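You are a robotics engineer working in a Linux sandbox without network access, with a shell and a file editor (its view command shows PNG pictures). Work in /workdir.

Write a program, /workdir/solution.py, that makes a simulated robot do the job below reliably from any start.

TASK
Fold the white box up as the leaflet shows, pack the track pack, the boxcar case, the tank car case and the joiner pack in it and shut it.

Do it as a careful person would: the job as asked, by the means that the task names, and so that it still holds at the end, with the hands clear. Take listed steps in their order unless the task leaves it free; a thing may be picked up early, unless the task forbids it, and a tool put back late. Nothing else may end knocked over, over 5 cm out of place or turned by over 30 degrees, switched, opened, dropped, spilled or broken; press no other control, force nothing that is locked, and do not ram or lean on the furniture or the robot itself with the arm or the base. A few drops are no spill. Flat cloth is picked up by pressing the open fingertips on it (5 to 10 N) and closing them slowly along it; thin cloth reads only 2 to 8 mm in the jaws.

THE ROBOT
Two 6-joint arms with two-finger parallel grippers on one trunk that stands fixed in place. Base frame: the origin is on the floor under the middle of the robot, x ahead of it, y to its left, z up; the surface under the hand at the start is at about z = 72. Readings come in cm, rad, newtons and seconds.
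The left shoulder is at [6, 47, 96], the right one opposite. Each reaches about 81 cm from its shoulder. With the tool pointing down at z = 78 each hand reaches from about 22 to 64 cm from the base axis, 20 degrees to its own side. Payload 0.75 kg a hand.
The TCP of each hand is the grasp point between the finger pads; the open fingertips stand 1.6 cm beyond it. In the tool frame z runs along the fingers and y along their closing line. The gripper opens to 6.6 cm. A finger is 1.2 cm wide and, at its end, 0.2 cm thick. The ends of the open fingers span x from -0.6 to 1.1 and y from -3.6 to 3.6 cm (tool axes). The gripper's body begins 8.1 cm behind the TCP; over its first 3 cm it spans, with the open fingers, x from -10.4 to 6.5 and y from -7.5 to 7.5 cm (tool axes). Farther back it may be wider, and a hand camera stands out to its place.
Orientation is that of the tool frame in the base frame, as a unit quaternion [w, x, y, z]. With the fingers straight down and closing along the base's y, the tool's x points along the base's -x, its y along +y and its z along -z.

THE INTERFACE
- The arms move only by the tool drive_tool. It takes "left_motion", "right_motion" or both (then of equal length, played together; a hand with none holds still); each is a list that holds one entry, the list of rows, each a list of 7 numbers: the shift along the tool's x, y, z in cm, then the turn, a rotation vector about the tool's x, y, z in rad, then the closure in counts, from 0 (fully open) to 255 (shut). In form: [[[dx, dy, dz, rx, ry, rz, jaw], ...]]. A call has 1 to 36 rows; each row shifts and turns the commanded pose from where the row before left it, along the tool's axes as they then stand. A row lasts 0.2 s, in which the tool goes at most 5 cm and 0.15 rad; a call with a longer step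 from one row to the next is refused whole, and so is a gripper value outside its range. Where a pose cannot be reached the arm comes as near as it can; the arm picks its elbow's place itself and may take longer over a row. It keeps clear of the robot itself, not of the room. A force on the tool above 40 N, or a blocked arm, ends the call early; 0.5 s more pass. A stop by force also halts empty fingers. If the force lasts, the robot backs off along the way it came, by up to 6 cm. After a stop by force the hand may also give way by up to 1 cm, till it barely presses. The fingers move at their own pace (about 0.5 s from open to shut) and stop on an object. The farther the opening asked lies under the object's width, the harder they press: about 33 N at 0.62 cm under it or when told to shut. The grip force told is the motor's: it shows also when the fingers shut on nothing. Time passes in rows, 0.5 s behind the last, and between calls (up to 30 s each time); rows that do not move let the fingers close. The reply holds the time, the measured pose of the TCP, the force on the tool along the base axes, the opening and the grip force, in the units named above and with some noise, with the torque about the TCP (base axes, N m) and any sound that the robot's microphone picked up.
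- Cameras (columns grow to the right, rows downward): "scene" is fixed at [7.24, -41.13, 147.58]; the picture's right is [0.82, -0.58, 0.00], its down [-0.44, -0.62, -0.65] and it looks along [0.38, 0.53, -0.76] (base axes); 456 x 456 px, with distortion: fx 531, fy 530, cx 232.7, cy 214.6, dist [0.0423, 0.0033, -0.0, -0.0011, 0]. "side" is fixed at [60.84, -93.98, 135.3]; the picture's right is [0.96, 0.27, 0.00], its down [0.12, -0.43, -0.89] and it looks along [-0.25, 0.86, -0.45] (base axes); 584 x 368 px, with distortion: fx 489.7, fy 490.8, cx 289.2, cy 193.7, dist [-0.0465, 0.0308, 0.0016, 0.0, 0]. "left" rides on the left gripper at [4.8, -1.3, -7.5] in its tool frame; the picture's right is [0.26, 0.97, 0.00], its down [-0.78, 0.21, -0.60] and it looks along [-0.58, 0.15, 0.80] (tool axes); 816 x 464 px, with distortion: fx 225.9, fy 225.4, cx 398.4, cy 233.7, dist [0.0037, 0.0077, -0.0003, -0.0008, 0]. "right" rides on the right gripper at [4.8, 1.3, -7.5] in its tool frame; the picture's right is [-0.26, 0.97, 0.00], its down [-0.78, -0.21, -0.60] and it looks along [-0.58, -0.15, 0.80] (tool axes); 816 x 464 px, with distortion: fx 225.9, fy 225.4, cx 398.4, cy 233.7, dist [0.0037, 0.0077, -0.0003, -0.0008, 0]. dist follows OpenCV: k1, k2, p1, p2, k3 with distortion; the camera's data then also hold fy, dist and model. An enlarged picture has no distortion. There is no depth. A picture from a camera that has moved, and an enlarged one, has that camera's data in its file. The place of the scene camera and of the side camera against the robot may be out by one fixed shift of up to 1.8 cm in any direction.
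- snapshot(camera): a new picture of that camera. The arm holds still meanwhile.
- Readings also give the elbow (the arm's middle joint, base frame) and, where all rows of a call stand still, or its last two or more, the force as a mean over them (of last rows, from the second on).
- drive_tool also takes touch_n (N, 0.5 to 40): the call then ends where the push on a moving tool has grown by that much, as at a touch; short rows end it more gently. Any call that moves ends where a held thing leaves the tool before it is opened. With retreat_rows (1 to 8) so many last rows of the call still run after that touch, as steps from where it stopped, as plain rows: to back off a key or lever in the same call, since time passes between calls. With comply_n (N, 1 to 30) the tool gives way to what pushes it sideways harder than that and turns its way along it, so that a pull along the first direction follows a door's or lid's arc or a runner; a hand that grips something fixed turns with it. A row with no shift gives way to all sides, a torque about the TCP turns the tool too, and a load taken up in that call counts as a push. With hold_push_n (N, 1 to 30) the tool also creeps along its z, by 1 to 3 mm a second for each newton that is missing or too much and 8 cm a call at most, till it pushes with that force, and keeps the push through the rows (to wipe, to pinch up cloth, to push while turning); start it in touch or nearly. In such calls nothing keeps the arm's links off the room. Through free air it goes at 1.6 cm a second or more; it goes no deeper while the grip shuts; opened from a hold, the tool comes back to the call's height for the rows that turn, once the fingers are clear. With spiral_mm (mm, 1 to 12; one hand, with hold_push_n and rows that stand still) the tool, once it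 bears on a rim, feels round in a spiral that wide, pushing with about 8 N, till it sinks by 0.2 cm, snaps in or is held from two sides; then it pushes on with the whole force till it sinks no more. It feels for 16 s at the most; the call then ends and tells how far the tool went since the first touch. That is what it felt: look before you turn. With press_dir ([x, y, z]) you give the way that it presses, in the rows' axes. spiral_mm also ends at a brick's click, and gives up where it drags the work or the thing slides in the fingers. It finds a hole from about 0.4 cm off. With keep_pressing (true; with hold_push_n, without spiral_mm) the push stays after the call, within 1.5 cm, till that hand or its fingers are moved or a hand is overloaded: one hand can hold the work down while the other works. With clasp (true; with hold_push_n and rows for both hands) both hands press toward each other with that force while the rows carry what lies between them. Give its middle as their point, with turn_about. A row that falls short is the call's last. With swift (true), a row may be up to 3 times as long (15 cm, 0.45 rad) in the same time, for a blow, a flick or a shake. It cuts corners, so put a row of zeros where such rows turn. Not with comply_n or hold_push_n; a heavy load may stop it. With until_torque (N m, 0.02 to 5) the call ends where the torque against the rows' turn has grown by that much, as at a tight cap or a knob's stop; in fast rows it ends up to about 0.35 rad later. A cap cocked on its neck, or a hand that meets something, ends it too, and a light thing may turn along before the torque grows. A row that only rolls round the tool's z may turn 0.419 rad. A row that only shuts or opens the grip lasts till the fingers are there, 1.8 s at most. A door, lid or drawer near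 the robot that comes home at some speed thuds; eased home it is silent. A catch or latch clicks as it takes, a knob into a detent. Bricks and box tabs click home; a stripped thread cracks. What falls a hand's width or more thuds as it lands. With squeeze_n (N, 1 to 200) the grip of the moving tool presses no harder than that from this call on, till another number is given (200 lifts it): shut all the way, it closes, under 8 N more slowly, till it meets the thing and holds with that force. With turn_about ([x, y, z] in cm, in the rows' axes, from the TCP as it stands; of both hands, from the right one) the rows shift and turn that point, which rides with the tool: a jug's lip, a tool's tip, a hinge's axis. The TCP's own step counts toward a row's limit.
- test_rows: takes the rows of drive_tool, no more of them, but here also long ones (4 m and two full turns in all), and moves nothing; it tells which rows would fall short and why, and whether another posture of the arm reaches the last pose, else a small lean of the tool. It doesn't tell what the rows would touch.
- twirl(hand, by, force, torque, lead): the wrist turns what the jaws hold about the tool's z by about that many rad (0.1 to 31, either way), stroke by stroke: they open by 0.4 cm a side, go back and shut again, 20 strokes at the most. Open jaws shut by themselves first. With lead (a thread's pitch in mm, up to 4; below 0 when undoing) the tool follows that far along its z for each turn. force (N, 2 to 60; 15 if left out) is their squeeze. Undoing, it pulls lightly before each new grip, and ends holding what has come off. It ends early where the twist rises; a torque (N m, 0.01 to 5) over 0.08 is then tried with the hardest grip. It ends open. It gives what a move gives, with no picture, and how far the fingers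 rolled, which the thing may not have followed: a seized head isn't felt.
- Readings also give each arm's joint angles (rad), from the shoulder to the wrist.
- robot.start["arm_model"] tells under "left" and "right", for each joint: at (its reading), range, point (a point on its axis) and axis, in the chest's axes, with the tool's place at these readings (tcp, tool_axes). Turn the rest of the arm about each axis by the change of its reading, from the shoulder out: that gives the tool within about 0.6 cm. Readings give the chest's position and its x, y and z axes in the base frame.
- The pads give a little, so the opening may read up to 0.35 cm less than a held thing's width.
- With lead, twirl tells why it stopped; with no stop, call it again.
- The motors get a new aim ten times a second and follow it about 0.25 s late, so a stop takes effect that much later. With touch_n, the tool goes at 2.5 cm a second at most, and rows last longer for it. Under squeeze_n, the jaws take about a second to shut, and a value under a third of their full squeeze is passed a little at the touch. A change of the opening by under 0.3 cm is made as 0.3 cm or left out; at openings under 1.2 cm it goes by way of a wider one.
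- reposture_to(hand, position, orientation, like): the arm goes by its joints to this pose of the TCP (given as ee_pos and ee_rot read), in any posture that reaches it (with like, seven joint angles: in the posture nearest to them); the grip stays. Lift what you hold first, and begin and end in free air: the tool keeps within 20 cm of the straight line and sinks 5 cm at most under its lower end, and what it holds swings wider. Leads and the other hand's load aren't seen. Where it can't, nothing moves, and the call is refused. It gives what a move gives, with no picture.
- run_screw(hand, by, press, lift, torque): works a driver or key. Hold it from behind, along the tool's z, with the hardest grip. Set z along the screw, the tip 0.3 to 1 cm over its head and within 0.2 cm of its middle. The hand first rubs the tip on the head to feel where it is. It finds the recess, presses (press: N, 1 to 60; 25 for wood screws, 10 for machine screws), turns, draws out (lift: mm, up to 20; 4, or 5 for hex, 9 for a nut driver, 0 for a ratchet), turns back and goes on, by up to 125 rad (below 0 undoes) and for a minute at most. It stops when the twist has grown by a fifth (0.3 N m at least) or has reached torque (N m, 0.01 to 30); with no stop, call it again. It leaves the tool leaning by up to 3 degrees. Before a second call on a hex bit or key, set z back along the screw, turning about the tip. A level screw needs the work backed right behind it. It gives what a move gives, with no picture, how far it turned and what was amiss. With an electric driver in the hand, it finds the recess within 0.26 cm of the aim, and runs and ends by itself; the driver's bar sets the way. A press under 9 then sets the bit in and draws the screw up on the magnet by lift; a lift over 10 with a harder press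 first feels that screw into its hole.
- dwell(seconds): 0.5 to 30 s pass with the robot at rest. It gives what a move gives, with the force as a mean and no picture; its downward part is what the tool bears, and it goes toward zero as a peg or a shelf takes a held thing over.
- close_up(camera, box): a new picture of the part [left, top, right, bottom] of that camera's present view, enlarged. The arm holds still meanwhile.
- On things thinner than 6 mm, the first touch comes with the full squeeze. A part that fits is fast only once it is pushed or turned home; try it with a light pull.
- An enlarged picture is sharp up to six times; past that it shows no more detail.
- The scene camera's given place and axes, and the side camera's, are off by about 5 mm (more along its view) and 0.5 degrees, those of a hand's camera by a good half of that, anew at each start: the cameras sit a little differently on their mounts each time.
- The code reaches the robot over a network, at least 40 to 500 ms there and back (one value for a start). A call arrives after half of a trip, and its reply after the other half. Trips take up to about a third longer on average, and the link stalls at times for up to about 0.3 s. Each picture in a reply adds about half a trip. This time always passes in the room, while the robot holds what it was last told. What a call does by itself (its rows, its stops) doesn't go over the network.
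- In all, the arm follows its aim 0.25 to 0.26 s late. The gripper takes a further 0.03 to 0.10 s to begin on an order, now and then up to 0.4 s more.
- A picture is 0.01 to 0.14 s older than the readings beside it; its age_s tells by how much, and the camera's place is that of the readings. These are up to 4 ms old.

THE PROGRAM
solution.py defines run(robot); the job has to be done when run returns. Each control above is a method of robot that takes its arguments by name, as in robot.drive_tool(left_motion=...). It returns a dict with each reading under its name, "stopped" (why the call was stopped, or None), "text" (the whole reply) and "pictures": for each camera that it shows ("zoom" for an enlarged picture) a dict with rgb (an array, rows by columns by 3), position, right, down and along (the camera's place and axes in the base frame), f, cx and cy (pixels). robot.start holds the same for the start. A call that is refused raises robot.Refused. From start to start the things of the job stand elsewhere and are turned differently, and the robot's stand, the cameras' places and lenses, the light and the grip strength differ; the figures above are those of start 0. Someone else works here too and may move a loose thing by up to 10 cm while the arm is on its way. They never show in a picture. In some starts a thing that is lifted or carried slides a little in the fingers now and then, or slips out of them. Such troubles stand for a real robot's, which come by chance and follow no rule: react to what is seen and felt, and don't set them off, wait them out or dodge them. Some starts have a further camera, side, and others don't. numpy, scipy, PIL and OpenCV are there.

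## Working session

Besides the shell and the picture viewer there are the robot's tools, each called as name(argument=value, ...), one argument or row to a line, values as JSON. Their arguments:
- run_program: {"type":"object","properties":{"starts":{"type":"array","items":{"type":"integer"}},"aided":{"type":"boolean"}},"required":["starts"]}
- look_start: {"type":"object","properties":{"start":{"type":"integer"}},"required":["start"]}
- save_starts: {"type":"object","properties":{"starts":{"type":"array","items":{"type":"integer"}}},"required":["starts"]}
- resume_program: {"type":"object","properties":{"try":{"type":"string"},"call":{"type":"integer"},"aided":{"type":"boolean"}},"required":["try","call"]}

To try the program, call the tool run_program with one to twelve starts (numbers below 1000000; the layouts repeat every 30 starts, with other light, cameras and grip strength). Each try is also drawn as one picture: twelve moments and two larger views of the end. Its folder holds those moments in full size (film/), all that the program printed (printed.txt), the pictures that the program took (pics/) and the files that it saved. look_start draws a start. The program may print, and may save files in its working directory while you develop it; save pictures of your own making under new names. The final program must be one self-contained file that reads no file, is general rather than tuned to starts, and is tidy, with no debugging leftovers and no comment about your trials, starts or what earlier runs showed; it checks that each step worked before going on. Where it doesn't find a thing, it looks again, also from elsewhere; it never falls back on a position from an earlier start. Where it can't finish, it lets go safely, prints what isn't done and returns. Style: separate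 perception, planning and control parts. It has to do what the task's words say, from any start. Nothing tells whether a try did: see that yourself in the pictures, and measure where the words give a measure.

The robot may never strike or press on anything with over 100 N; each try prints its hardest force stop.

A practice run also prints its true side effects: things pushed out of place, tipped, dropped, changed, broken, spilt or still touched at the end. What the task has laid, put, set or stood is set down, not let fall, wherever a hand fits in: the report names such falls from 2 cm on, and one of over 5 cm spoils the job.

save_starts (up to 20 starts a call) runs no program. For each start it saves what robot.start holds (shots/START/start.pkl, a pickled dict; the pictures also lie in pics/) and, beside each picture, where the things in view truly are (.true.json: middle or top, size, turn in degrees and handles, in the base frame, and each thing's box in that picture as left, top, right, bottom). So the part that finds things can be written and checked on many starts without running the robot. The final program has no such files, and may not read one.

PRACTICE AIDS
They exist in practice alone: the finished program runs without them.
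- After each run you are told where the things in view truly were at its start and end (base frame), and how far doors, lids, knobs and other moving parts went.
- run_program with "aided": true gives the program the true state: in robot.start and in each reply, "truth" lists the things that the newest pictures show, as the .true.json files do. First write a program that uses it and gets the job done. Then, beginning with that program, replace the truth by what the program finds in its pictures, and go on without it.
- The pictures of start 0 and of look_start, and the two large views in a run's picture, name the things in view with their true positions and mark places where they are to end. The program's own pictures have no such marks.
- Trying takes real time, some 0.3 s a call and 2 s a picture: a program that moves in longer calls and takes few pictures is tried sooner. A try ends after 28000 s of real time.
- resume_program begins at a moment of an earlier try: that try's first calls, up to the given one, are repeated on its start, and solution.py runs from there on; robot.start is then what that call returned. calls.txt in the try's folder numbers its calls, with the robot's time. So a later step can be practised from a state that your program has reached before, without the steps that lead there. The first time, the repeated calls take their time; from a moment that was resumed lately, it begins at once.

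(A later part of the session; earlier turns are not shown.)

```bash
cd /workdir; sed -n 1,400p dev/f/c_planning.py
```

```text
# ======================================================================================================================
# Planning
# ======================================================================================================================

JAW = np.array([(0.9, 0.2, 0), (-0.2, 0.2, 0), (1.7, 1.2, -3.5), (-1.4, 1.2, -3.5), (2.5, 2.3, -7), (-2.5, 2.3, -7)])
BODY = np.r_[grid([-2.4, 2.4], [-7.2, 7.2], [-10.5]), grid([-10.4, 6.5], [-2, 2], [-9.7]),
             [(-12, 0, -14), (6.5, 0, -13)], grid([-3.3, 3.3], [-3.3, 3.3], [-15, -22])]
PLACES = grid(np.arange(28, 57, 1.5), np.arange(-8, 42, 2.0), np.arange(-40, 46, 5.0))
EASY, FAIR = 2.5, 0.9
# The creases of the box as it stands open.
UPRIGHT = {**dict.fromkeys(PANELS, 90), 'back wall': 37, 'lid': 8, 'lid flap': 50}
# Where the packs are meant to lie in the box: u, v and turn.
PLAN = {'track pack': (-5.0, 0.0, 90), 'boxcar case': (-0.15, -2.35, 90), 'tank car case': (4.9, -2.35, 90),
        'joiner pack': (2.4, 4.5, 0)}


def hand_points(w):
    jaw = JAW + [0, w / 2, 0]
    return np.r_[jaw, jaw * [1, -1, 1], BODY]


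def leaning(box, lean, side=0.0):
    """Closing along v, with the fingers pointing toward +v by `lean` and toward +u by `side`."""
    return box.R @ turn(Y, -side) @ turn(X, lean) @ DOWN


def lifted(goal, height):
    return {**goal, 'p': goal['p'] + height * Z}


def backed(goal, distance):
    return {**goal, 'p': goal['p'] - distance * goal['R'][:, 2]}


def apart(hands, other):
    """Roughly how far each of a stack of hands (as points) is from another hand."""
    return np.linalg.norm(hands[..., None, :] - other, axis=-1).min((1, 2)) - 4


def crowding(goals, other):
    """By how much a hand at any of these goals comes too near to the other hand at its goal."""
    hands = np.array([goal['p'] + hand_points(goal.get('w', 0)) @ goal['R'].T for goal in [other, *goals]])
    return max(0, 0.3 - apart(hands[1:], hands[0]).min())


class Way:
    """One way for the hands to do a step. `poses` lists, arm by arm, the poses that decide whether it can be done."""

    cost, limit = 0.0, EASY

    def __init__(self, **choices):
        vars(self).update(choices)

    @classmethod
    def all(cls, **choices):
        return [cls(**dict(zip(choices, values))) for values in itertools.product(*choices.values())]


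class Drag(Way):
    """The open fingertips press on the flat blank to drag it."""

    def pose(self, box, z=0.1):
        return dict(p=box.at(0, 5, z), R=box.R @ turn(Z, self.spin) @ DOWN, w=OPEN)

    def poses(self, box):
        return [(self.arm, [self.pose(box, 6), self.pose(box)])]


class Push(Way):
    """The open fingertips stand at an edge of the board, just above the table, to push the board or to stop it."""

    @property
    def cost(self):
        return abs(self.tilt - 10) / 100

    @property
    def inward(self):
        return turn(Z, self.board.place[2] + self.edge) @ X

    def pose(self, depth=0.0, z=0.0):
        (far, wide), sideways = np.roll(self.board.size[:2], self.edge // 90) / 2, cross(Z, self.inward)
        point = self.board.place * [1, 1, 0] + (depth - far) * self.inward + self.along * (wide - 4) * sideways
        R = tool(self.flip * sideways, turn(sideways, -self.tilt) @ -Z)
        tip = JAW[:2] @ R.T
        return dict(p=point - (tip @ self.inward).max() * self.inward + (z + 0.2 - tip[:, 2].min()) * Z, R=R, w=OPEN)

    def depth(self):
        """How far the fingertips have got beyond where the edge was."""
        return (self.arm.pose()[0] - self.pose()['p']) @ self.inward

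    def reaches(self):
        return [self.pose(-1, 6), self.pose(-1), self.pose(self.distance)]


class Pinch(Way):
    """The jaws hold a standing side wall (`side` is 1 for the right one); `roll` lifts that side of the box."""

    @property
    def cost(self):
        return abs(self.lean) / 60 + 0.2 * (self.arm.name == 'right')

    def pose(self, box, z=3.3, roll=0.0):
        raised = turn(box.R[:, 1], -self.side * roll)
        return dict(p=box.at(-9.1 * self.side, self.v) + raised @ box.R @ [18.2 * self.side, 0, z],
                    R=raised @ box.R @ turn(X, self.lean) @ tool(self.flip * X))

    def poses(self, box):
        return [(self.arm, [dict(self.pose(box, z), w=3.0) for z in (7.5, 3.3)])]


class Straddle(Way):
    """One fingertip holds the card down inside a crease that lies on the table; the other one bends the flap up."""

    @property
    def cost(self):
        return abs(self.along) / 20 + 0.8 * (self.arm.name == 'right')

    def aim(self, box):
        _, pivot, out, outline = PANELS[self.name]
        self.length = ((np.array(outline) - pivot) @ out).max()
        self.out = box.R @ [*out, 0]
        self.axis = cross(self.out, Z)
        self.crease = box.at(*pivot) + self.along * self.axis
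        return self

    def tool(self, roll):
        return turn(self.axis, roll) @ tool(self.flip * self.out)

    def pose(self, inside, roll, span, z=0.0):
        """The inner fingertip stands `inside` the crease, the outer one `span` from it along the ray at `roll`."""
        ray = turn(self.axis, roll) @ self.out
        return dict(p=self.crease - inside * self.out + z * Z + ray * span / 2, R=self.tool(roll))

    def release(self, inside, roll, span):
        """The jaws open to `span`, then all the way as the hand stands up and stops pressing."""
        return [dict(self.pose(inside, roll, span), w=span), dict(self.pose(inside, 1, OPEN), w=OPEN),
                dict(self.pose(inside, 1, OPEN, 0.6), F=0 * Z)]

    def poses(self, box):
        self.aim(box)
        keys = ((0.7, -3, OPEN, 7), (0.7, -3, OPEN, 0), (1.2, 16, 6, 0), (2.5, 26, 4.5, 0), (3.3, 36, 3, 0),
                (1.2, 46, 5.8, 0), (3.3, 46, 1, 0))
        return [(self.arm, [dict(self.pose(*key), w=key[2]) for key in keys])]


class Pin(Way):
    """The shut fingertips hold the flat front flap down, away from the ears on `side`."""

    @property
    def cost(self):
        return self.tilt / 100

    def pose(self, box):
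        R = box.R @ turn(Z, self.toward) @ turn(Y, -self.tilt) @ DOWN
        return dict(p=box.at(-7.2 * self.side, -17.8, 0.2), R=R, w=0.0)

    def poses(self, box):
        return [(self.arm, [lifted(self.pose(box), 6), self.pose(box)])]


class Twist(Way):
    """The jaws hold an ear from above and swing it round its crease, while the other hand pins the box."""

    def cost(self):
        swing = [self.pose(Box(), angle) for angle in range(-30, 161, 10)]
        return self.pin.cost + crowding(swing, self.pin.pose(Box()))

    @property
    def name(self):
        return f"{'right' if self.side > 0 else 'left'} {'back' if self.end > 0 else 'front'} ear"

    def pose(self, box, angle, z=3.3):
        way = box.R @ [-self.side * sind(angle), self.end * cosd(angle), 0]
        return dict(p=box.at(9.1 * self.side, 8.22 * self.end, z) + 4.3 * way, R=tool(self.flip * cross(Z, way)))

    def poses(self, box):
        swing = [dict(self.pose(box, *key), w=2.5) for key in ((-33, 7.5), (-33,), (30,), (95,), (164,))]
        return [(self.arm, swing), *self.pin.poses(box)]


class Curl(Way):
    """The left hand holds the box by its right wall; the right one curls the front flap over and squeezes it home.

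    Each key: the share of the way from the box's first place to its second, u and v (from the crease) and z of the
    inner fingertip, the tool's lean and side tilt, and the opening.
    """

    UNDER = (0, 5.5, -12.5, 2.0, 45, 0, 0), (0, 5.5, -9.9, 2.0, 45, 0, 0)
    RISE = ((0, 5, -9, 3, 45, 0, 0), (0.15, 4, -7.5, 4.3, 45, 0, 0), (0.4, 3, -5.5, 6.2, 45, 0, 1.5),
            (0.7, 1.5, -3, 7.8, 45, 0, 3))
    OVER = ((1, 0, -0.3, 8.6, 45, 0, 4.6), (1, 0, 1.4, 8.3, 45, 0, 4.6), (1, 0, 2.8, 7.3, 45, 0, 4.6),
            (1, 0, 3.5, 5.4, 40, 0.23, 4.7), (1, 0, 3.3, 3.8, 25, 0.55, 3.75), (1, 0, 2.9, 2.4, 10, 0.9, 3.05),
            (1, 0, 2.4, 1.8, 0, 1, 2.5))
    TILT = 16

    def cost(self):
        near = crowding([self.pose(Box(), key) for key in self.RISE + self.OVER], self.pinch.pose(Box()))
        return abs(self.tilt - 22) / 15 + self.pinch.cost + near

    def pose(self, box, key):
        _, u, v, z, lean, side, w = key
        R = leaning(box, lean, side * self.tilt)
        return dict(p=box.at(u, v - 8.45, z) - R[:, 1] * w / 2, R=R, w=w)

    def jaws(self, box, w, z):
        return self.pose(box, (1, 0, w - 0.08, z, 0, 1, w))

    def poses(self, box):
        if self.first:
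            held = [dict(self.pinch.pose(box, 7.5), w=3.0)]
            held += [dict(self.pinch.pose(box, roll=roll), w=0.0) for roll in (0, self.TILT)]
            return [(self.pinch.arm, held), (self.arm, [self.pose(box, key) for key in self.UNDER])]
        keys = [self.pose(box, key) for key in self.OVER[::2]] + [self.jaws(box, 2.5, 0.9)]
        return [(self.pinch.arm, [dict(self.pinch.pose(box, z), w=3.0) for z in (3.3, 7.5)]), (self.arm, keys)]


class Lid(Way):
    """A way in which the left hand's shut fingertips push the lid from behind."""

    @staticmethod
    def push(box, wall, lid):
        lean = np.interp(wall + lid, [30, 90, 180], [-62, -50, -25])
        return dict(p=box.but({'back wall': wall, 'lid': lid}).on('lid', 0, 27, -0.2), R=leaning(box, lean), w=0.0)

    def behind(self, box):
        """Where these fingertips come down, beyond the lid's end."""
        return dict(self.push(box, 0, 0), p=box.at(*self.BEHIND))


class Scoop(Lid):
    """The right hand pitches the box by its front wall, so that the left one gets under the lid."""

    BEHIND, PITCH = (0, 37, 4.5), 16

    @property
    def cost(self):
        return abs(self.tilt - 25) / 15

    def clamp(self, box, pitch=0.0, z=2.8):
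        pitched = turn(box.R[:, 0], pitch)
        return dict(p=box.at(0, -8.5) + pitched @ box.R @ [0, 0.3, z], R=pitched @ leaning(box, 0, self.tilt))

    def poses(self, box):
        pushes = [self.behind(box)] + [self.push(box, *key) for key in ((20, 0), (55, 0), (90, 0), (90, 25))]
        clamps = [dict(self.clamp(box, *key), w=2.5) for key in ((0, 7.5), (0, 2.8), (self.PITCH, 2.8))]
        return [(self.left, pushes), (self.right, clamps)]


class Shut(Lid):
    """The left hand lowers the lid and straddles its hinge; the right one bends the tuck flap in and presses.

    `gape` is the lid's angle above the level.
    """

    BEHIND = 0, 32, 6

    @property
    def cost(self):
        return self.tilt / 40

    def stop(self, box, v=-8.7, z=3.6):
        return dict(p=box.at(0, v, z), R=leaning(box, 50), w=0.0)

    @staticmethod
    def hinge(box, gape=26):
        shape = box.but({'back wall': 87, 'lid': 93 - gape})
        front, rear = shape.on('lid', 0, 19, -HALF_CARD), shape.on('back wall', 0, 12.05, -HALF_CARD)
        _, v, z = (front - rear) @ box.R
        return dict(p=(front + rear) / 2, R=leaning(box, -np.degrees(np.arctan2(z, -v))), w=np.hypot(v, z))

    def astride(self, box, lean, w):
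        """With the front fingertip where `hinge` has it."""
        goal, R = self.hinge(box), leaning(box, lean)
        return dict(p=goal['p'] - goal['R'][:, 1] * goal['w'] / 2 + R[:, 1] * w / 2, R=R, w=w)

    def vee(self, box, gape, tuck, wall=86.3):
        shape = box.but({'back wall': wall, 'lid': 180 - wall - gape, 'lid flap': tuck})
        top, front = shape.on('lid', 0, 27, -HALF_CARD), shape.on('lid flap', 0, 32.8, -HALF_CARD)
        _, v, z = (top - front) @ box.R
        R = box.R @ turn(X, np.degrees(np.arctan2(z, v))) @ turn(Y, -self.tilt) @ DOWN
        return dict(p=(top + front) / 2, R=R, w=np.hypot(v, z))

    def press(self, box, lean, w, sink=0.0):
        """With the upper fingertip where the last `vee` has it."""
        goal, R = self.vee(box, 11.5, 106), box.R @ turn(X, lean) @ turn(Y, -self.tilt) @ DOWN
        return dict(p=goal['p'] + goal['R'][:, 1] * goal['w'] / 2 - R[:, 1] * w / 2 - sink * Z, R=R, w=w)

    def poses(self, box):
        pushes = [self.behind(box)] + [self.push(box, *key) for key in ((20, 0), (90, 0), (90, 40), (90, 74))]
        pushes += [self.astride(box, -8, 0.0), self.astride(box, -8, OPEN), self.hinge(box)]
        touch = self.vee(box, 23, min(47, box['lid flap'] or 47))
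        tucks = [self.stop(box), self.stop(box, -14, 12.5), backed(touch, 4), touch, self.vee(box, 11.5, 106)]
        return [(self.left, pushes), (self.right, tucks + [self.press(box, 15, 6.5, 2.3)])]


class Stow(Way):
    """A pack is taken from above, to be set down at a spot (u, v) in the box, turned by `spin`.

    The fingers lean along the pack by `lean`. For more reach, they are tilted across it by `roll`.
    """

    DEPTH, CARRY = 0.8, 11.0

    @property
    def width(self):
        return self.pack.size[1 if self.spin else 0]

    @property
    def cost(self):
        scrapes = self.lean * self.flip > 30 or self.width * sind(abs(self.roll)) > 1.5
        return abs(self.lean) / 100 + abs(self.roll) / 12 + 0.4 * (self.arm.name == 'left') + 9 * scrapes

    def fits(self):
        """Whether the pack comes to lie as planned, and the fingers clear the front and the back of the box."""
        swept = abs(self.spot[1] - np.sign(self.lean) * (4.5 * sind(abs(self.lean)) + 2) / cosd(self.lean))
        return self.spin == PLAN[self.name][2] and abs(self.lean) <= 30 and abs(self.roll) <= 15 and swept <= 7.6

    def take(self, z=0.0, pack=None):
        (x, y, yaw), base = (pack or self.pack).place, (pack or self.pack).base
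        R = turn(Z, yaw - self.spin + self.half) @ turn(Y, self.roll) @ turn(X, self.lean) @ tool(self.flip * X)
        play = 1.0 if base == FLOOR else 2.2
        return dict(p=np.array([x, y, base + self.DEPTH + z]), R=R, w=min(OPEN, self.width + play))

    def put(self, box):
        return dict(p=box.at(*self.spot, FLOOR + self.DEPTH), R=box.R @ turn(X, self.lean) @ tool(self.flip * X))

    def laid(self, box):
        return self.pack.at(box.at(*self.spot) + (box['yaw'] + self.spin) * Z, FLOOR)

    def load(self):
        """Points around the held pack, in the tool's frame."""
        goal = self.take()
        return (self.pack.outline()[::4] * [1, 1, 0] + (self.pack.base - 1.5) * Z - goal['p']) @ goal['R']

    def winding(self, box):
        """How far the wrist has to roll between taking the pack and setting it down."""
        take, put = (self.arm.kin.inverse(goal['p'], goal['R']) for goal in (self.take(), self.put(box)))
        return np.nan_to_num(abs(take[5] - put[5]))

    def reaches(self):
        return [self.take(z) for z in (0, 3, 6, self.CARRY)]

    def poses(self, box):
        return [(self.arm, [dict(lifted(self.put(box), z), w=self.width + 0.6) for z in (self.CARRY, 5, 0)])]


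def footprint(pack, box):
    """The middle and the half size of the upright rectangle round a pack, in the box's frame."""
    points = box.local(pack.outline())[:, :2]
    return (points.max(0) + points.min(0)) / 2, np.ptp(points, axis=0) / 2


def leeway(middle, half):
    """How far such a rectangle keeps from where the wings, the tuck flap and the back ears need room."""
    return (np.array([8.2, 7.7]) - half - np.abs(middle - [0, 0.3])).min(-1)


def planned(name):
    """The rectangle that a pack is meant to take up."""
    *middle, spin = PLAN[name]
    return np.array(middle), PACKS[name].size[[1, 0] if spin else [0, 1]] / 2


def stray(name, pack, box):
    """How far a pack's rectangle differs from the planned one."""
    return np.abs(np.subtract(footprint(pack, box), planned(name))).sum()


def layout(packed, box):
    """Spots for the packs that are not in the box yet, near to the planned ones, and the least gap that they leave."""
    names = [name for name in PACKS if name not in packed]
    middles, halves = np.array([planned(name) for name in names]).reshape(-1, 2, 2).swapaxes(0, 1)
    spots, chance = middles, np.random.default_rng(0)
    for spread in 5, 3, 1.5, 0.8, 0.4, 0.2, 0.1:
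        tries = np.r_[[spots], spots + spread * chance.normal(size=(20000, *spots.shape))]
        others, gaps = [footprint(pack, box) for pack in packed.values()], [np.full(len(tries), EASY)]
        for middle, half in zip(np.swapaxes(tries, 0, 1), halves):
            gaps += [leeway(middle, half), *((np.abs(middle - m) - half - h).max(-1) for m, h in others)]
            others.append((middle, half))
        strain = np.maximum(1.1 - np.array(gaps), 0)
        best = np.argmin((strain ** 2).sum(0) + 0.02 * np.linalg.norm(tries - middles, axis=2).sum(1))
        spots = tries[best]
    return dict(zip(names, spots)), np.array(gaps)[:, best].min()


class Room:
    """What stands around the work: table edge, wall, leaflet, board, packs and the robot's own deck."""

    def __init__(self, edge, wall, leaflet):
        self.edge, self.wall, self.leaflet, self.slabs = edge, wall, Box(*leaflet), {}

    def packed(self):
        return {name: slab for name, slab in self.slabs.items() if slab.base == FLOOR}

    def unpacked(self):
        return [name for name in PACKS if name not in self.packed()]

    def gaps(self, points, ignore=()):
```

```bash
cd /workdir; sed -n 400,900p dev/f/c_planning.py
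```

```text
    def gaps(self, points, ignore=()):
        """Roughly how far each point is from the nearest of these things, but for the packs in the box."""
        x, y, z = np.moveaxis(points, -1, 0)
        a, b, _ = np.moveaxis(self.leaflet.local(points), -1, 0)
        deck = np.maximum(x - 18, z - 11.7)
        gaps = [np.where((z < 5.8) & (x > 9), np.maximum(deck, 1), deck), self.wall - y,
                np.maximum(np.maximum(0.45 * z - 0.9 * a, np.abs(b) - 21), z - 26.5)]
        gaps += [np.maximum(slab.outside(points), 2 * (z - slab.top))
                 for name, slab in self.slabs.items() if name not in ignore and slab.base != FLOOR]
        return np.min(gaps, 0)

    def ease(self, arm, p, R, w, ignore=()):
        """How much room an arm has in each of a stack of poses (cm, or 0.1 rad at its joints), and its joints."""
        q = arm.kin.inverse(p, R)
        ease = np.minimum(np.minimum(10 * arm.kin.margin(q), 1.3 * arm.kin.slack(q)), EASY)
        fine = ease > -0.5
        points = p[fine][:, None] + hand_points(w) @ np.swapaxes(R[fine], 1, 2)
        footing = np.where(points[..., 2] < 0.5, points[..., 0] - self.edge, EASY)
        ease[fine] = np.minimum(ease[fine], np.minimum(self.gaps(points, ignore), footing).min(1, initial=EASY))
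        return ease, q

    def rate(self, way, places, paths, ignore=()):
        """How well a way would do with the frame of its paths at each of these places."""
        ratings = np.full(len(places), EASY if way.cost < EASY else -1)
        spins = Rotation.from_euler('z', places[:, 2:], degrees=True).as_matrix()
        for arm, goals in paths:
            last = np.full((len(places), 6), np.nan)
            for goal in goals:
                live = np.flatnonzero(ratings > -0.5)
                p = spins[live] @ goal['p'] + places[live] * [1, 1, 0]
                ease, q = self.ease(arm, p, spins[live] @ goal['R'], goal['w'], ignore)
                ratings[live] = np.minimum(ratings[live], np.where((np.abs(q - last[live]) > 2.3).any(1), -1, ease))
                last[live] = q
        return np.minimum(np.where(ratings > 0, ratings * (1 - way.cost / EASY), ratings - way.cost), way.limit)

    def fitness(self, way, box, places=None):
        """How well a way would do with the box at each of these places, or where it is."""
        ratings = self.rate(way, box.place[None] if places is None else places, way.poses(box.moved((0, 0, 0))))
        return ratings[0] if places is None else ratings

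    def holding(self, box):
        """This room with the open box among the things that stand in it."""
        room = copy.copy(self)
        room.slabs = {**self.slabs, 'box': Slab((18.6, 17.2, 5.3), place=box.place),
                      'lid': Slab((18, 18, 17), place=box.at(0, 19) + box['yaw'] * Z)}
        return room

    def access(self, way, moves=np.zeros((1, 3))):
        """How well a way can get at its pack, after each of these shifts and turns of it."""
        middle = way.pack.place * [1, 1, 0]
        goals = [{**goal, 'p': goal['p'] - middle} for goal in way.reaches()]
        ignore = self.slabs if way.pack.base == FLOOR else ['board', way.name]
        return self.rate(way, middle + moves, [(way.arm, goals)], ignore)

    def finger_room(self, way, box):
        """How far the open fingers keep from the walls and from the other packs, as they take a pack in the box."""
        goal = way.take()
        points = goal['p'] + hand_points(goal['w']) @ goal['R'].T
        points = points[points[:, 2] < 5.3]
        gaps = [pack.outside(points[points[:, 2] < pack.top]).min()
                for name, pack in self.packed().items() if name != way.name]
        return min([leeway(box.local(points)[:, :2], 0).min() + 0.6, *gaps])

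    def relaying(self, grasps, stows):
        """How well a pack can be laid elsewhere for one of the stows to take it, by which grasp, and the pack there."""
        name, pack = grasps[0].name, grasps[0].pack
        places = grid(np.arange(22, 64, 1.5), np.arange(-24, 26, 1.5), [0])
        places = around(pack.place[2] * Z, (0, 0, 180), (1, 1, 22.5))[:, None] + places
        places = places.reshape(-1, 3)
        rims = placed(pack.rim()[::3], places) * [1, 1, 0]
        beside = self.slabs['board'].outside(rims)
        on_board, corner = beside.max(1) < -0.8, (self.edge + 2, self.slabs['board'].outline()[:, 1].min())
        on_table = (beside.min(1) > 1.5) & (rims[..., :2] > corner).all((1, 2))
        fine = np.flatnonzero((on_board | on_table) & (self.gaps(rims, [name, 'board']).min(1) > 2))
        moves = places[fine] - pack.place
        gains = np.max([self.access(stow, moves) for stow in stows], 0).clip(max=1.5)
        gains -= np.linalg.norm(moves[:, :2], axis=1) / 40
        fine, gains = fine[gains > 0], gains[gains > 0]
        if not len(fine):
            return 0.0, None, None
        merit = np.minimum(gains, [self.access(grasp, places[fine] - pack.place) for grasp in grasps])
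        way, best = np.unravel_index((merit + 0.1 * gains).argmax(), merit.shape)
        return merit[way, best], grasps[way], pack.at(places[fine[best]], BOARD.top * on_board[fine[best]])

    def push(self, ways, direction, point):
        """Of the ways to push the board, an easy one in about this direction and near to this point."""
        ways = [way for way in ways if way.inward @ unit(direction) > 0.5]
        merits = [min(1, self.rate(way, np.zeros((1, 3)), [(way.arm, way.reaches())], self.slabs)[0])
                  * (way.inward @ direction) / np.linalg.norm(way.pose()['p'] - point + 4 * Z) for way in ways]
        if max(merits) < 0:
            raise Trouble('no hand can reach the board')
        return ways[np.argmax(merits)]

    def ample(self, needs, box):
        """Whether there is a place for the box that meets the needs with ease."""
        places = PLACES[self.space(box, PLACES) > 0.8]
        for ways in needs:
            places = places[self.best(ways, box, places) > 1.1] if len(places) else places
        return len(places) > 0

    def best(self, ways, box, places=None):
        return np.max([self.fitness(way, box, places) for way in ways], 0)

    def choose(self, ways, box):
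        ratings = [self.fitness(way, box) for way in ways]
        if max(ratings, default=-1) < 0:
            raise Trouble('no hand can reach the work')
        return ways[np.argmax(ratings)]

    def space(self, box, places):
        """How much room the box itself has at each place."""
        points = border(box.moved((0, 0, 0)))[::3]
        gaps = piecewise(lambda some: self.gaps(placed(points, some)).min(1), places)
        return np.minimum(gaps, places[:, 0] - self.edge - 4)

    def standing(self, needs, box):
        """How well the needs (each a list of ways to choose from) are met with the box where it is."""
        return min(self.space(box, box.place[None])[0] + 1, *(self.best(ways, box) for ways in needs))

    def prospects(self, box, needs, movers, places):
        """Those of the places that meet the needs, and how well, counting the move to each of them."""
        if isinstance(movers[0], Drag):
            places = np.unique(places * [1, 1, 0] + box['yaw'] * Z, axis=0)
        ratings = self.space(box, places) + 1
        for ways in needs:
            ratings = np.minimum(ratings, self.best(ways, box, places))
            places, ratings = places[ratings > 0], ratings[ratings > 0]
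            if not len(places):
                return places, ratings
        reaches = [np.minimum(self.fitness(way, box), self.fitness(way, box, places)) for way in movers]
        cramp = max(0, 1.5 - self.space(box, box.place[None])[0])
        spaces = [self.space(box, places + (box.place - places) * t) + cramp * t + 0.4 * (t > 0)
                  for t in (0, 0.25, 0.5, 0.75)]
        return places, np.min([ratings, 2 * np.max(reaches, 0), *spaces], 0)

    def site(self, box, needs, movers, wishes=(), near=None, staying=0.4):
        """Where the box should be to meet the needs, and if it can the wishes too."""
        places, ratings = self.prospects(box, needs, movers, PLACES)
        if len(places) and ratings.max() < 1.5:
            finer = [around(place, (1, 1.5, 2.5), (0.5, 0.5, 2.5)) for place in places[np.argsort(-ratings)[:6]]]
            places, ratings = self.prospects(box, needs, movers, np.concatenate([places, *finer]))
        places, ratings = np.r_[[box.place], places], np.r_[self.standing(needs, box), ratings]
        if ratings.max() <= 0:
            raise Trouble('there is no room for the next step')
        distances = np.linalg.norm((places - (box.place if near is None else near)) * [1, 1, 0.3], axis=1)
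        merit = np.minimum(ratings, 2) - distances / 40
        merit[0] += staying * min(1, 1.5 * ratings[0])
        for wish in filter(None, wishes):
            merit += 0.4 * (ratings > 1.2) * (self.best(wish, box, places) > FAIR)
        return places[np.argmax(np.where(ratings > 0, merit, -np.inf))]


def overhead(hands, box, gap):
    """Whether each of a stack of hands (as points) keeps `gap` above whatever of the box is near it."""
    tall = border(box)[::3]
    tall = tall[tall[:, 2] > hands[..., 2].min() - gap]
    near = np.linalg.norm(hands[..., None, :2] - tall[:, :2], axis=-1) < 7
    return ~(near & (hands[..., None, 2] < tall[:, 2] + gap)).any((1, 2))


def route(room, box, arm, goal, other, load=()):
    """Goals that lead a hand up, across by its joints and down to the goal, clear of the room, box and other hand."""
    w, middle = goal.get('w', arm.w), np.array([35, 28 if arm.name == 'left' else -24])
    shape = np.array([*hand_points(max(w, arm.w)), *load])

    def above(p, R, height, inward):
        for extra in (0, 2, 4, 7, 11):
            point = np.r_[p[:2] + inward * (middle - p[:2]), max(p[2], height)] + extra * unit(arm.kin.shoulder - p)
            q = arm.kin.inverse(point, R)
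            if arm.kin.margin(q) > -0.02:
                return [dict(q=q, w=w)]
        return []

    def clearance(stops):
        path = [a['q'] + (b['q'] - a['q']) * t for a, b in zip(stops, stops[1:]) for t in np.linspace(0, 1, 9)]
        hands = np.array([p + shape @ R.T for p, R in map(arm.kin.forward, path)])
        gap = min(room.gaps(hands).min(), hands[..., 2].min() - 3, apart(hands, other).min(), 1.5)
        return gap - 2 * (not overhead(hands, box, 1.5).all())

    ends, options = ((arm.p, arm.R), (goal['p'], goal['R'])), []
    for height, inward in (7, 0), (10, 0), (15, 0), (12, 0.4), (22, 0), (22, 0.4), (22, 0.8), (29, 0.4), (29, 0.8):
        stops = above(*ends[0], height, 0) + above(*ends[1], height, 0)
        if len(stops) == 2:
            stops[1:1] = [stop for end in ends if inward for stop in above(*end, height, inward)]
            options.append((clearance(stops) - 0.01 * len(options), stops))
            if options[-1][0] > 1.2:
                break
    if not options:
        raise Trouble(f'the {arm.name} hand finds no way to {np.round(goal["p"])}')
    first, *rest = max(options, key=lambda option: option[0])[1]
    return [dict(p=arm.kin.forward(first['q'])[0], F=0 * Z), *rest, goal]


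class Lookouts:
    """Poses from which an arm can look at the table."""

    def __init__(self, arm, room):
        p = grid(np.arange(24, 63, 6.0), np.arange(-34, 56, 6.0), (9.5, 16, 23, 30))
        bearings = Rotation.from_euler('z', np.arctan2(*(p - arm.kin.shoulder).T[1::-1])[:, None]).as_matrix()
        stances = [turn(Z, swing) @ turn(Y, -tilt) @ DOWN @ turn(Z, spin) for spin in range(-150, 151, 50)
                   for tilt, swing in ((0, 0), (25, 0), (25, 55), (25, -55), (45, 0), (45, 35), (45, -35))]
        p, R = np.tile(p, (len(stances), 1)), np.concatenate([bearings @ stance for stance in stances])
        ease, q = room.ease(arm, p, R, OPEN)
        hands = p[:, None] + hand_points(OPEN) @ np.swapaxes(R, 1, 2)
        fine = (ease > 2) & (hands[..., 2].min(1) > 7.5) & (np.abs(q[:, 3]) < 1.3)
        self.arm, self.p, self.R, self.q, self.hands = arm, p[fine], R[fine], q[fine], hands[fine]

    def sights(self, points, sample):
        """From each pose: the lines of sight to these points, and which of them a view like `sample` would show."""
        position, axes = self.arm.eye.seat
        lines = (points - (self.p + self.R @ position)[:, None]).astype(np.float32)
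        camera = np.float32(0), np.eye(3, dtype=np.float32)
        pixels = sample.project(lines @ (self.R @ axes).astype(np.float32), camera)
        inner = np.pad(~sample.hidden[12:-12, 12:-12], 12)
        return lines, sample.pick(inner, pixels)

    def seconds(self, q):
        change = np.abs(self.q - q)
        return np.maximum(3 * change[:, :3].sum(1), change[:, 3:].sum(1))

    def pick(self, merit, box, taken):
        """The best pose that keeps off the box and off the other hand."""
        for k in np.argsort(-merit)[:600]:
            if overhead(self.hands[k:k + 1], box, 2.5)[0] and apart(self.hands[k:k + 1], taken)[0] > 8:
                return k
        raise Trouble(f'the {self.arm.name} hand has nowhere to look from')

    def goals(self, picks):
        return [dict(p=self.p[k], R=self.R[k], w=OPEN) for k in picks]

    def varied(self, box, sample, count):
        """Views of the flat blank in postures as unlike as can be."""
        _, seen = self.sights(placed(flat_outline()[0][::3], box.place[None])[0], sample)
        counts = seen.sum(1) * (self.p[:, 2] < 25)
        fine = np.flatnonzero(counts >= min(24, np.percentile(counts, 92)))
        q = self.q[fine] * [2, 2, 2, 1, 1, 0.6]
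        picks = [np.linalg.norm(q - q.mean(0), axis=1).argmin()]
        while len(picks) < count:
            picks.append(np.linalg.norm(q[:, None] - q[picks], axis=2).min(1).argmax())
        rest, order = list(fine[picks]), []
        while rest:
            order.append(rest.pop(self.seconds(self.q[order[-1]] if order else self.arm.q)[rest].argmin()))
        return self.goals(order)

    def telling(self, box, names, sample, taken, earlier):
        """Two more overviews that tell most about the box's place and the named creases, for the way that they take."""
        use = np.flatnonzero((RIM | family(['wall top', 'lid'])) & ~buried(box))[::4]
        points, R = border(box)[use], frames(box)[0][BORDER_PANEL[use]]
        outs = np.einsum('nij,nj->ni', R, BORDER_OUT[use])
        nudges = {'x': 0.1, 'y': 0.1, 'yaw': 0.5, **dict.fromkeys(names, 1.5)}
        motions = np.float32([border(box.but({key: box[key] + size}))[use] - points for key, size in nudges.items()])
        lines, seen = self.sights(points, sample)
        ranges, planes = np.linalg.norm(lines, axis=2), np.cross(lines, np.cross(outs, R[..., 2]).astype(np.float32))
        level = (np.abs(R[:, 2, 2]) > 0.6) & ((lines * R[..., 2]).sum(2) * np.sign(R[:, 2, 2]) < -0.4 * ranges)
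        seen &= (ranges > 17) & (level | RIM[use] & ((lines * outs).sum(2) < -0.45 * ranges))
        gains = seen / np.hypot(ranges / 300, 0.1) / (np.linalg.norm(planes, axis=2) + 0.3 * ranges)
        J = np.einsum('cni,kni->ckn', planes * gains[..., None], motions)
        facts, known, picks = J @ np.swapaxes(J, 1, 2), np.eye(len(nudges)), []
        overview = 6 * (seen * np.minimum(1, 35 / ranges)).mean(1)
        for _ in range(2):
            merit = overview + np.linalg.slogdet(known + facts)[1] * 3 / len(nudges)
            merit -= 0.3 * self.seconds(self.q[picks[-1]] if picks else self.arm.q)
            for p in [*earlier, *self.p[picks]]:
                merit[np.linalg.norm(self.p - p, axis=1) < 10] = -np.inf
            picks.append(self.pick(merit, box, taken))
            known = known + facts[picks[-1]]
        return self.goals(picks)

    def over(self, points, box, sample, taken, count):
        """Steep views of as many of these points as can be had, from places apart."""
        lines, seen = self.sights(points, sample)
        ranges, picks = np.linalg.norm(lines, axis=2), []
        worth = seen * (-lines[..., 2] / ranges) * np.minimum(1, 28 / ranges)
        need = np.ones(len(points))
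        for _ in range(count):
            merit = worth @ need / len(points) - 0.015 * self.seconds(self.q[picks[-1]] if picks else self.arm.q)
            for k in picks:
                merit[np.linalg.norm(self.p - self.p[k], axis=1) < 10] = -np.inf
            picks.append(self.pick(merit, box, taken))
            need = need * (1 - 0.6 * worth[picks[-1]])
        return self.goals(picks)


class Repertoire:
    """All the ways to choose from, step by step."""

    def __init__(self, left, right):
        self.left, self.right, self.arms = left, right, (left, right)

    def movers(self, box):
        sides = [side for side, name in ((1, 'right side'), (-1, 'left side')) if box[name] > 70]
        if not sides:
            return Drag.all(arm=self.arms, spin=(0, 90, 180, 270))
        if box['back wall'] + box['lid'] > 70:
            return Pinch.all(arm=self.arms, side=sides, v=[-4], lean=(25, 40), flip=(1, -1))
        return Pinch.all(arm=self.arms, side=sides, v=(-4, 4), lean=(0, -25, 25), flip=(1, -1))

    def straddles(self, name):
        span = 5 if name == 'lid flap' else 3
        return Straddle.all(arm=self.arms, name=[name], along=(0, -span, span), flip=(1, -1))

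    def twists(self, side, end):
        bearings = (45, 70) if side > 0 else (60, 85, 110, 130)
        pins = Pin.all(arm=[self.right], side=[side], toward=bearings, tilt=(20, 35, 48))
        return Twist.all(arm=[self.left], side=[side], end=[end], flip=(1, -1), pin=pins)

    def curls(self, first, pinches=None):
        pinches = pinches or Pinch.all(arm=[self.left], side=[1], v=(3, 5), lean=[0], flip=(1, -1))
        return Curl.all(arm=[self.right], first=[first], pinch=pinches, tilt=(22,) if first else (22, 30))

    def scoops(self):
        return Scoop.all(left=[self.left], right=[self.right], tilt=(25, 35))

    def shuts(self):
        return Shut.all(left=[self.left], right=[self.right], tilt=(0, 12, 24))

    @staticmethod
    def pushes(arm, board, distance):
        return Push.all(arm=[arm], board=[board], distance=[distance], edge=(0, 90, 180, 270),
                        along=np.linspace(-1, 1, 9), tilt=(0, 10, 20), flip=(1, -1))

    def stows(self, name, pack, spot):
        return Stow.all(arm=self.arms, name=[name], pack=[pack], spot=[spot], spin={PLAN[name][2], 90}, flip=(1, -1),
                        half=(0, 180), lean=(0, 15, -15, 30, -30, 45, -45, 52, -52), roll=(0, 8, -8, 15, -15, 22, -22))

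    def puts(self, name, pack, spot):
        return [way for way in self.stows(name, pack, spot) if not way.roll and way.fits()]

    def loading(self):
        """What is needed of the place where the box is packed and then shut."""
        return [self.shuts(), *(self.puts(name, pack, PLAN[name][:2])[::2] for name, pack in PACKS.items())]
```

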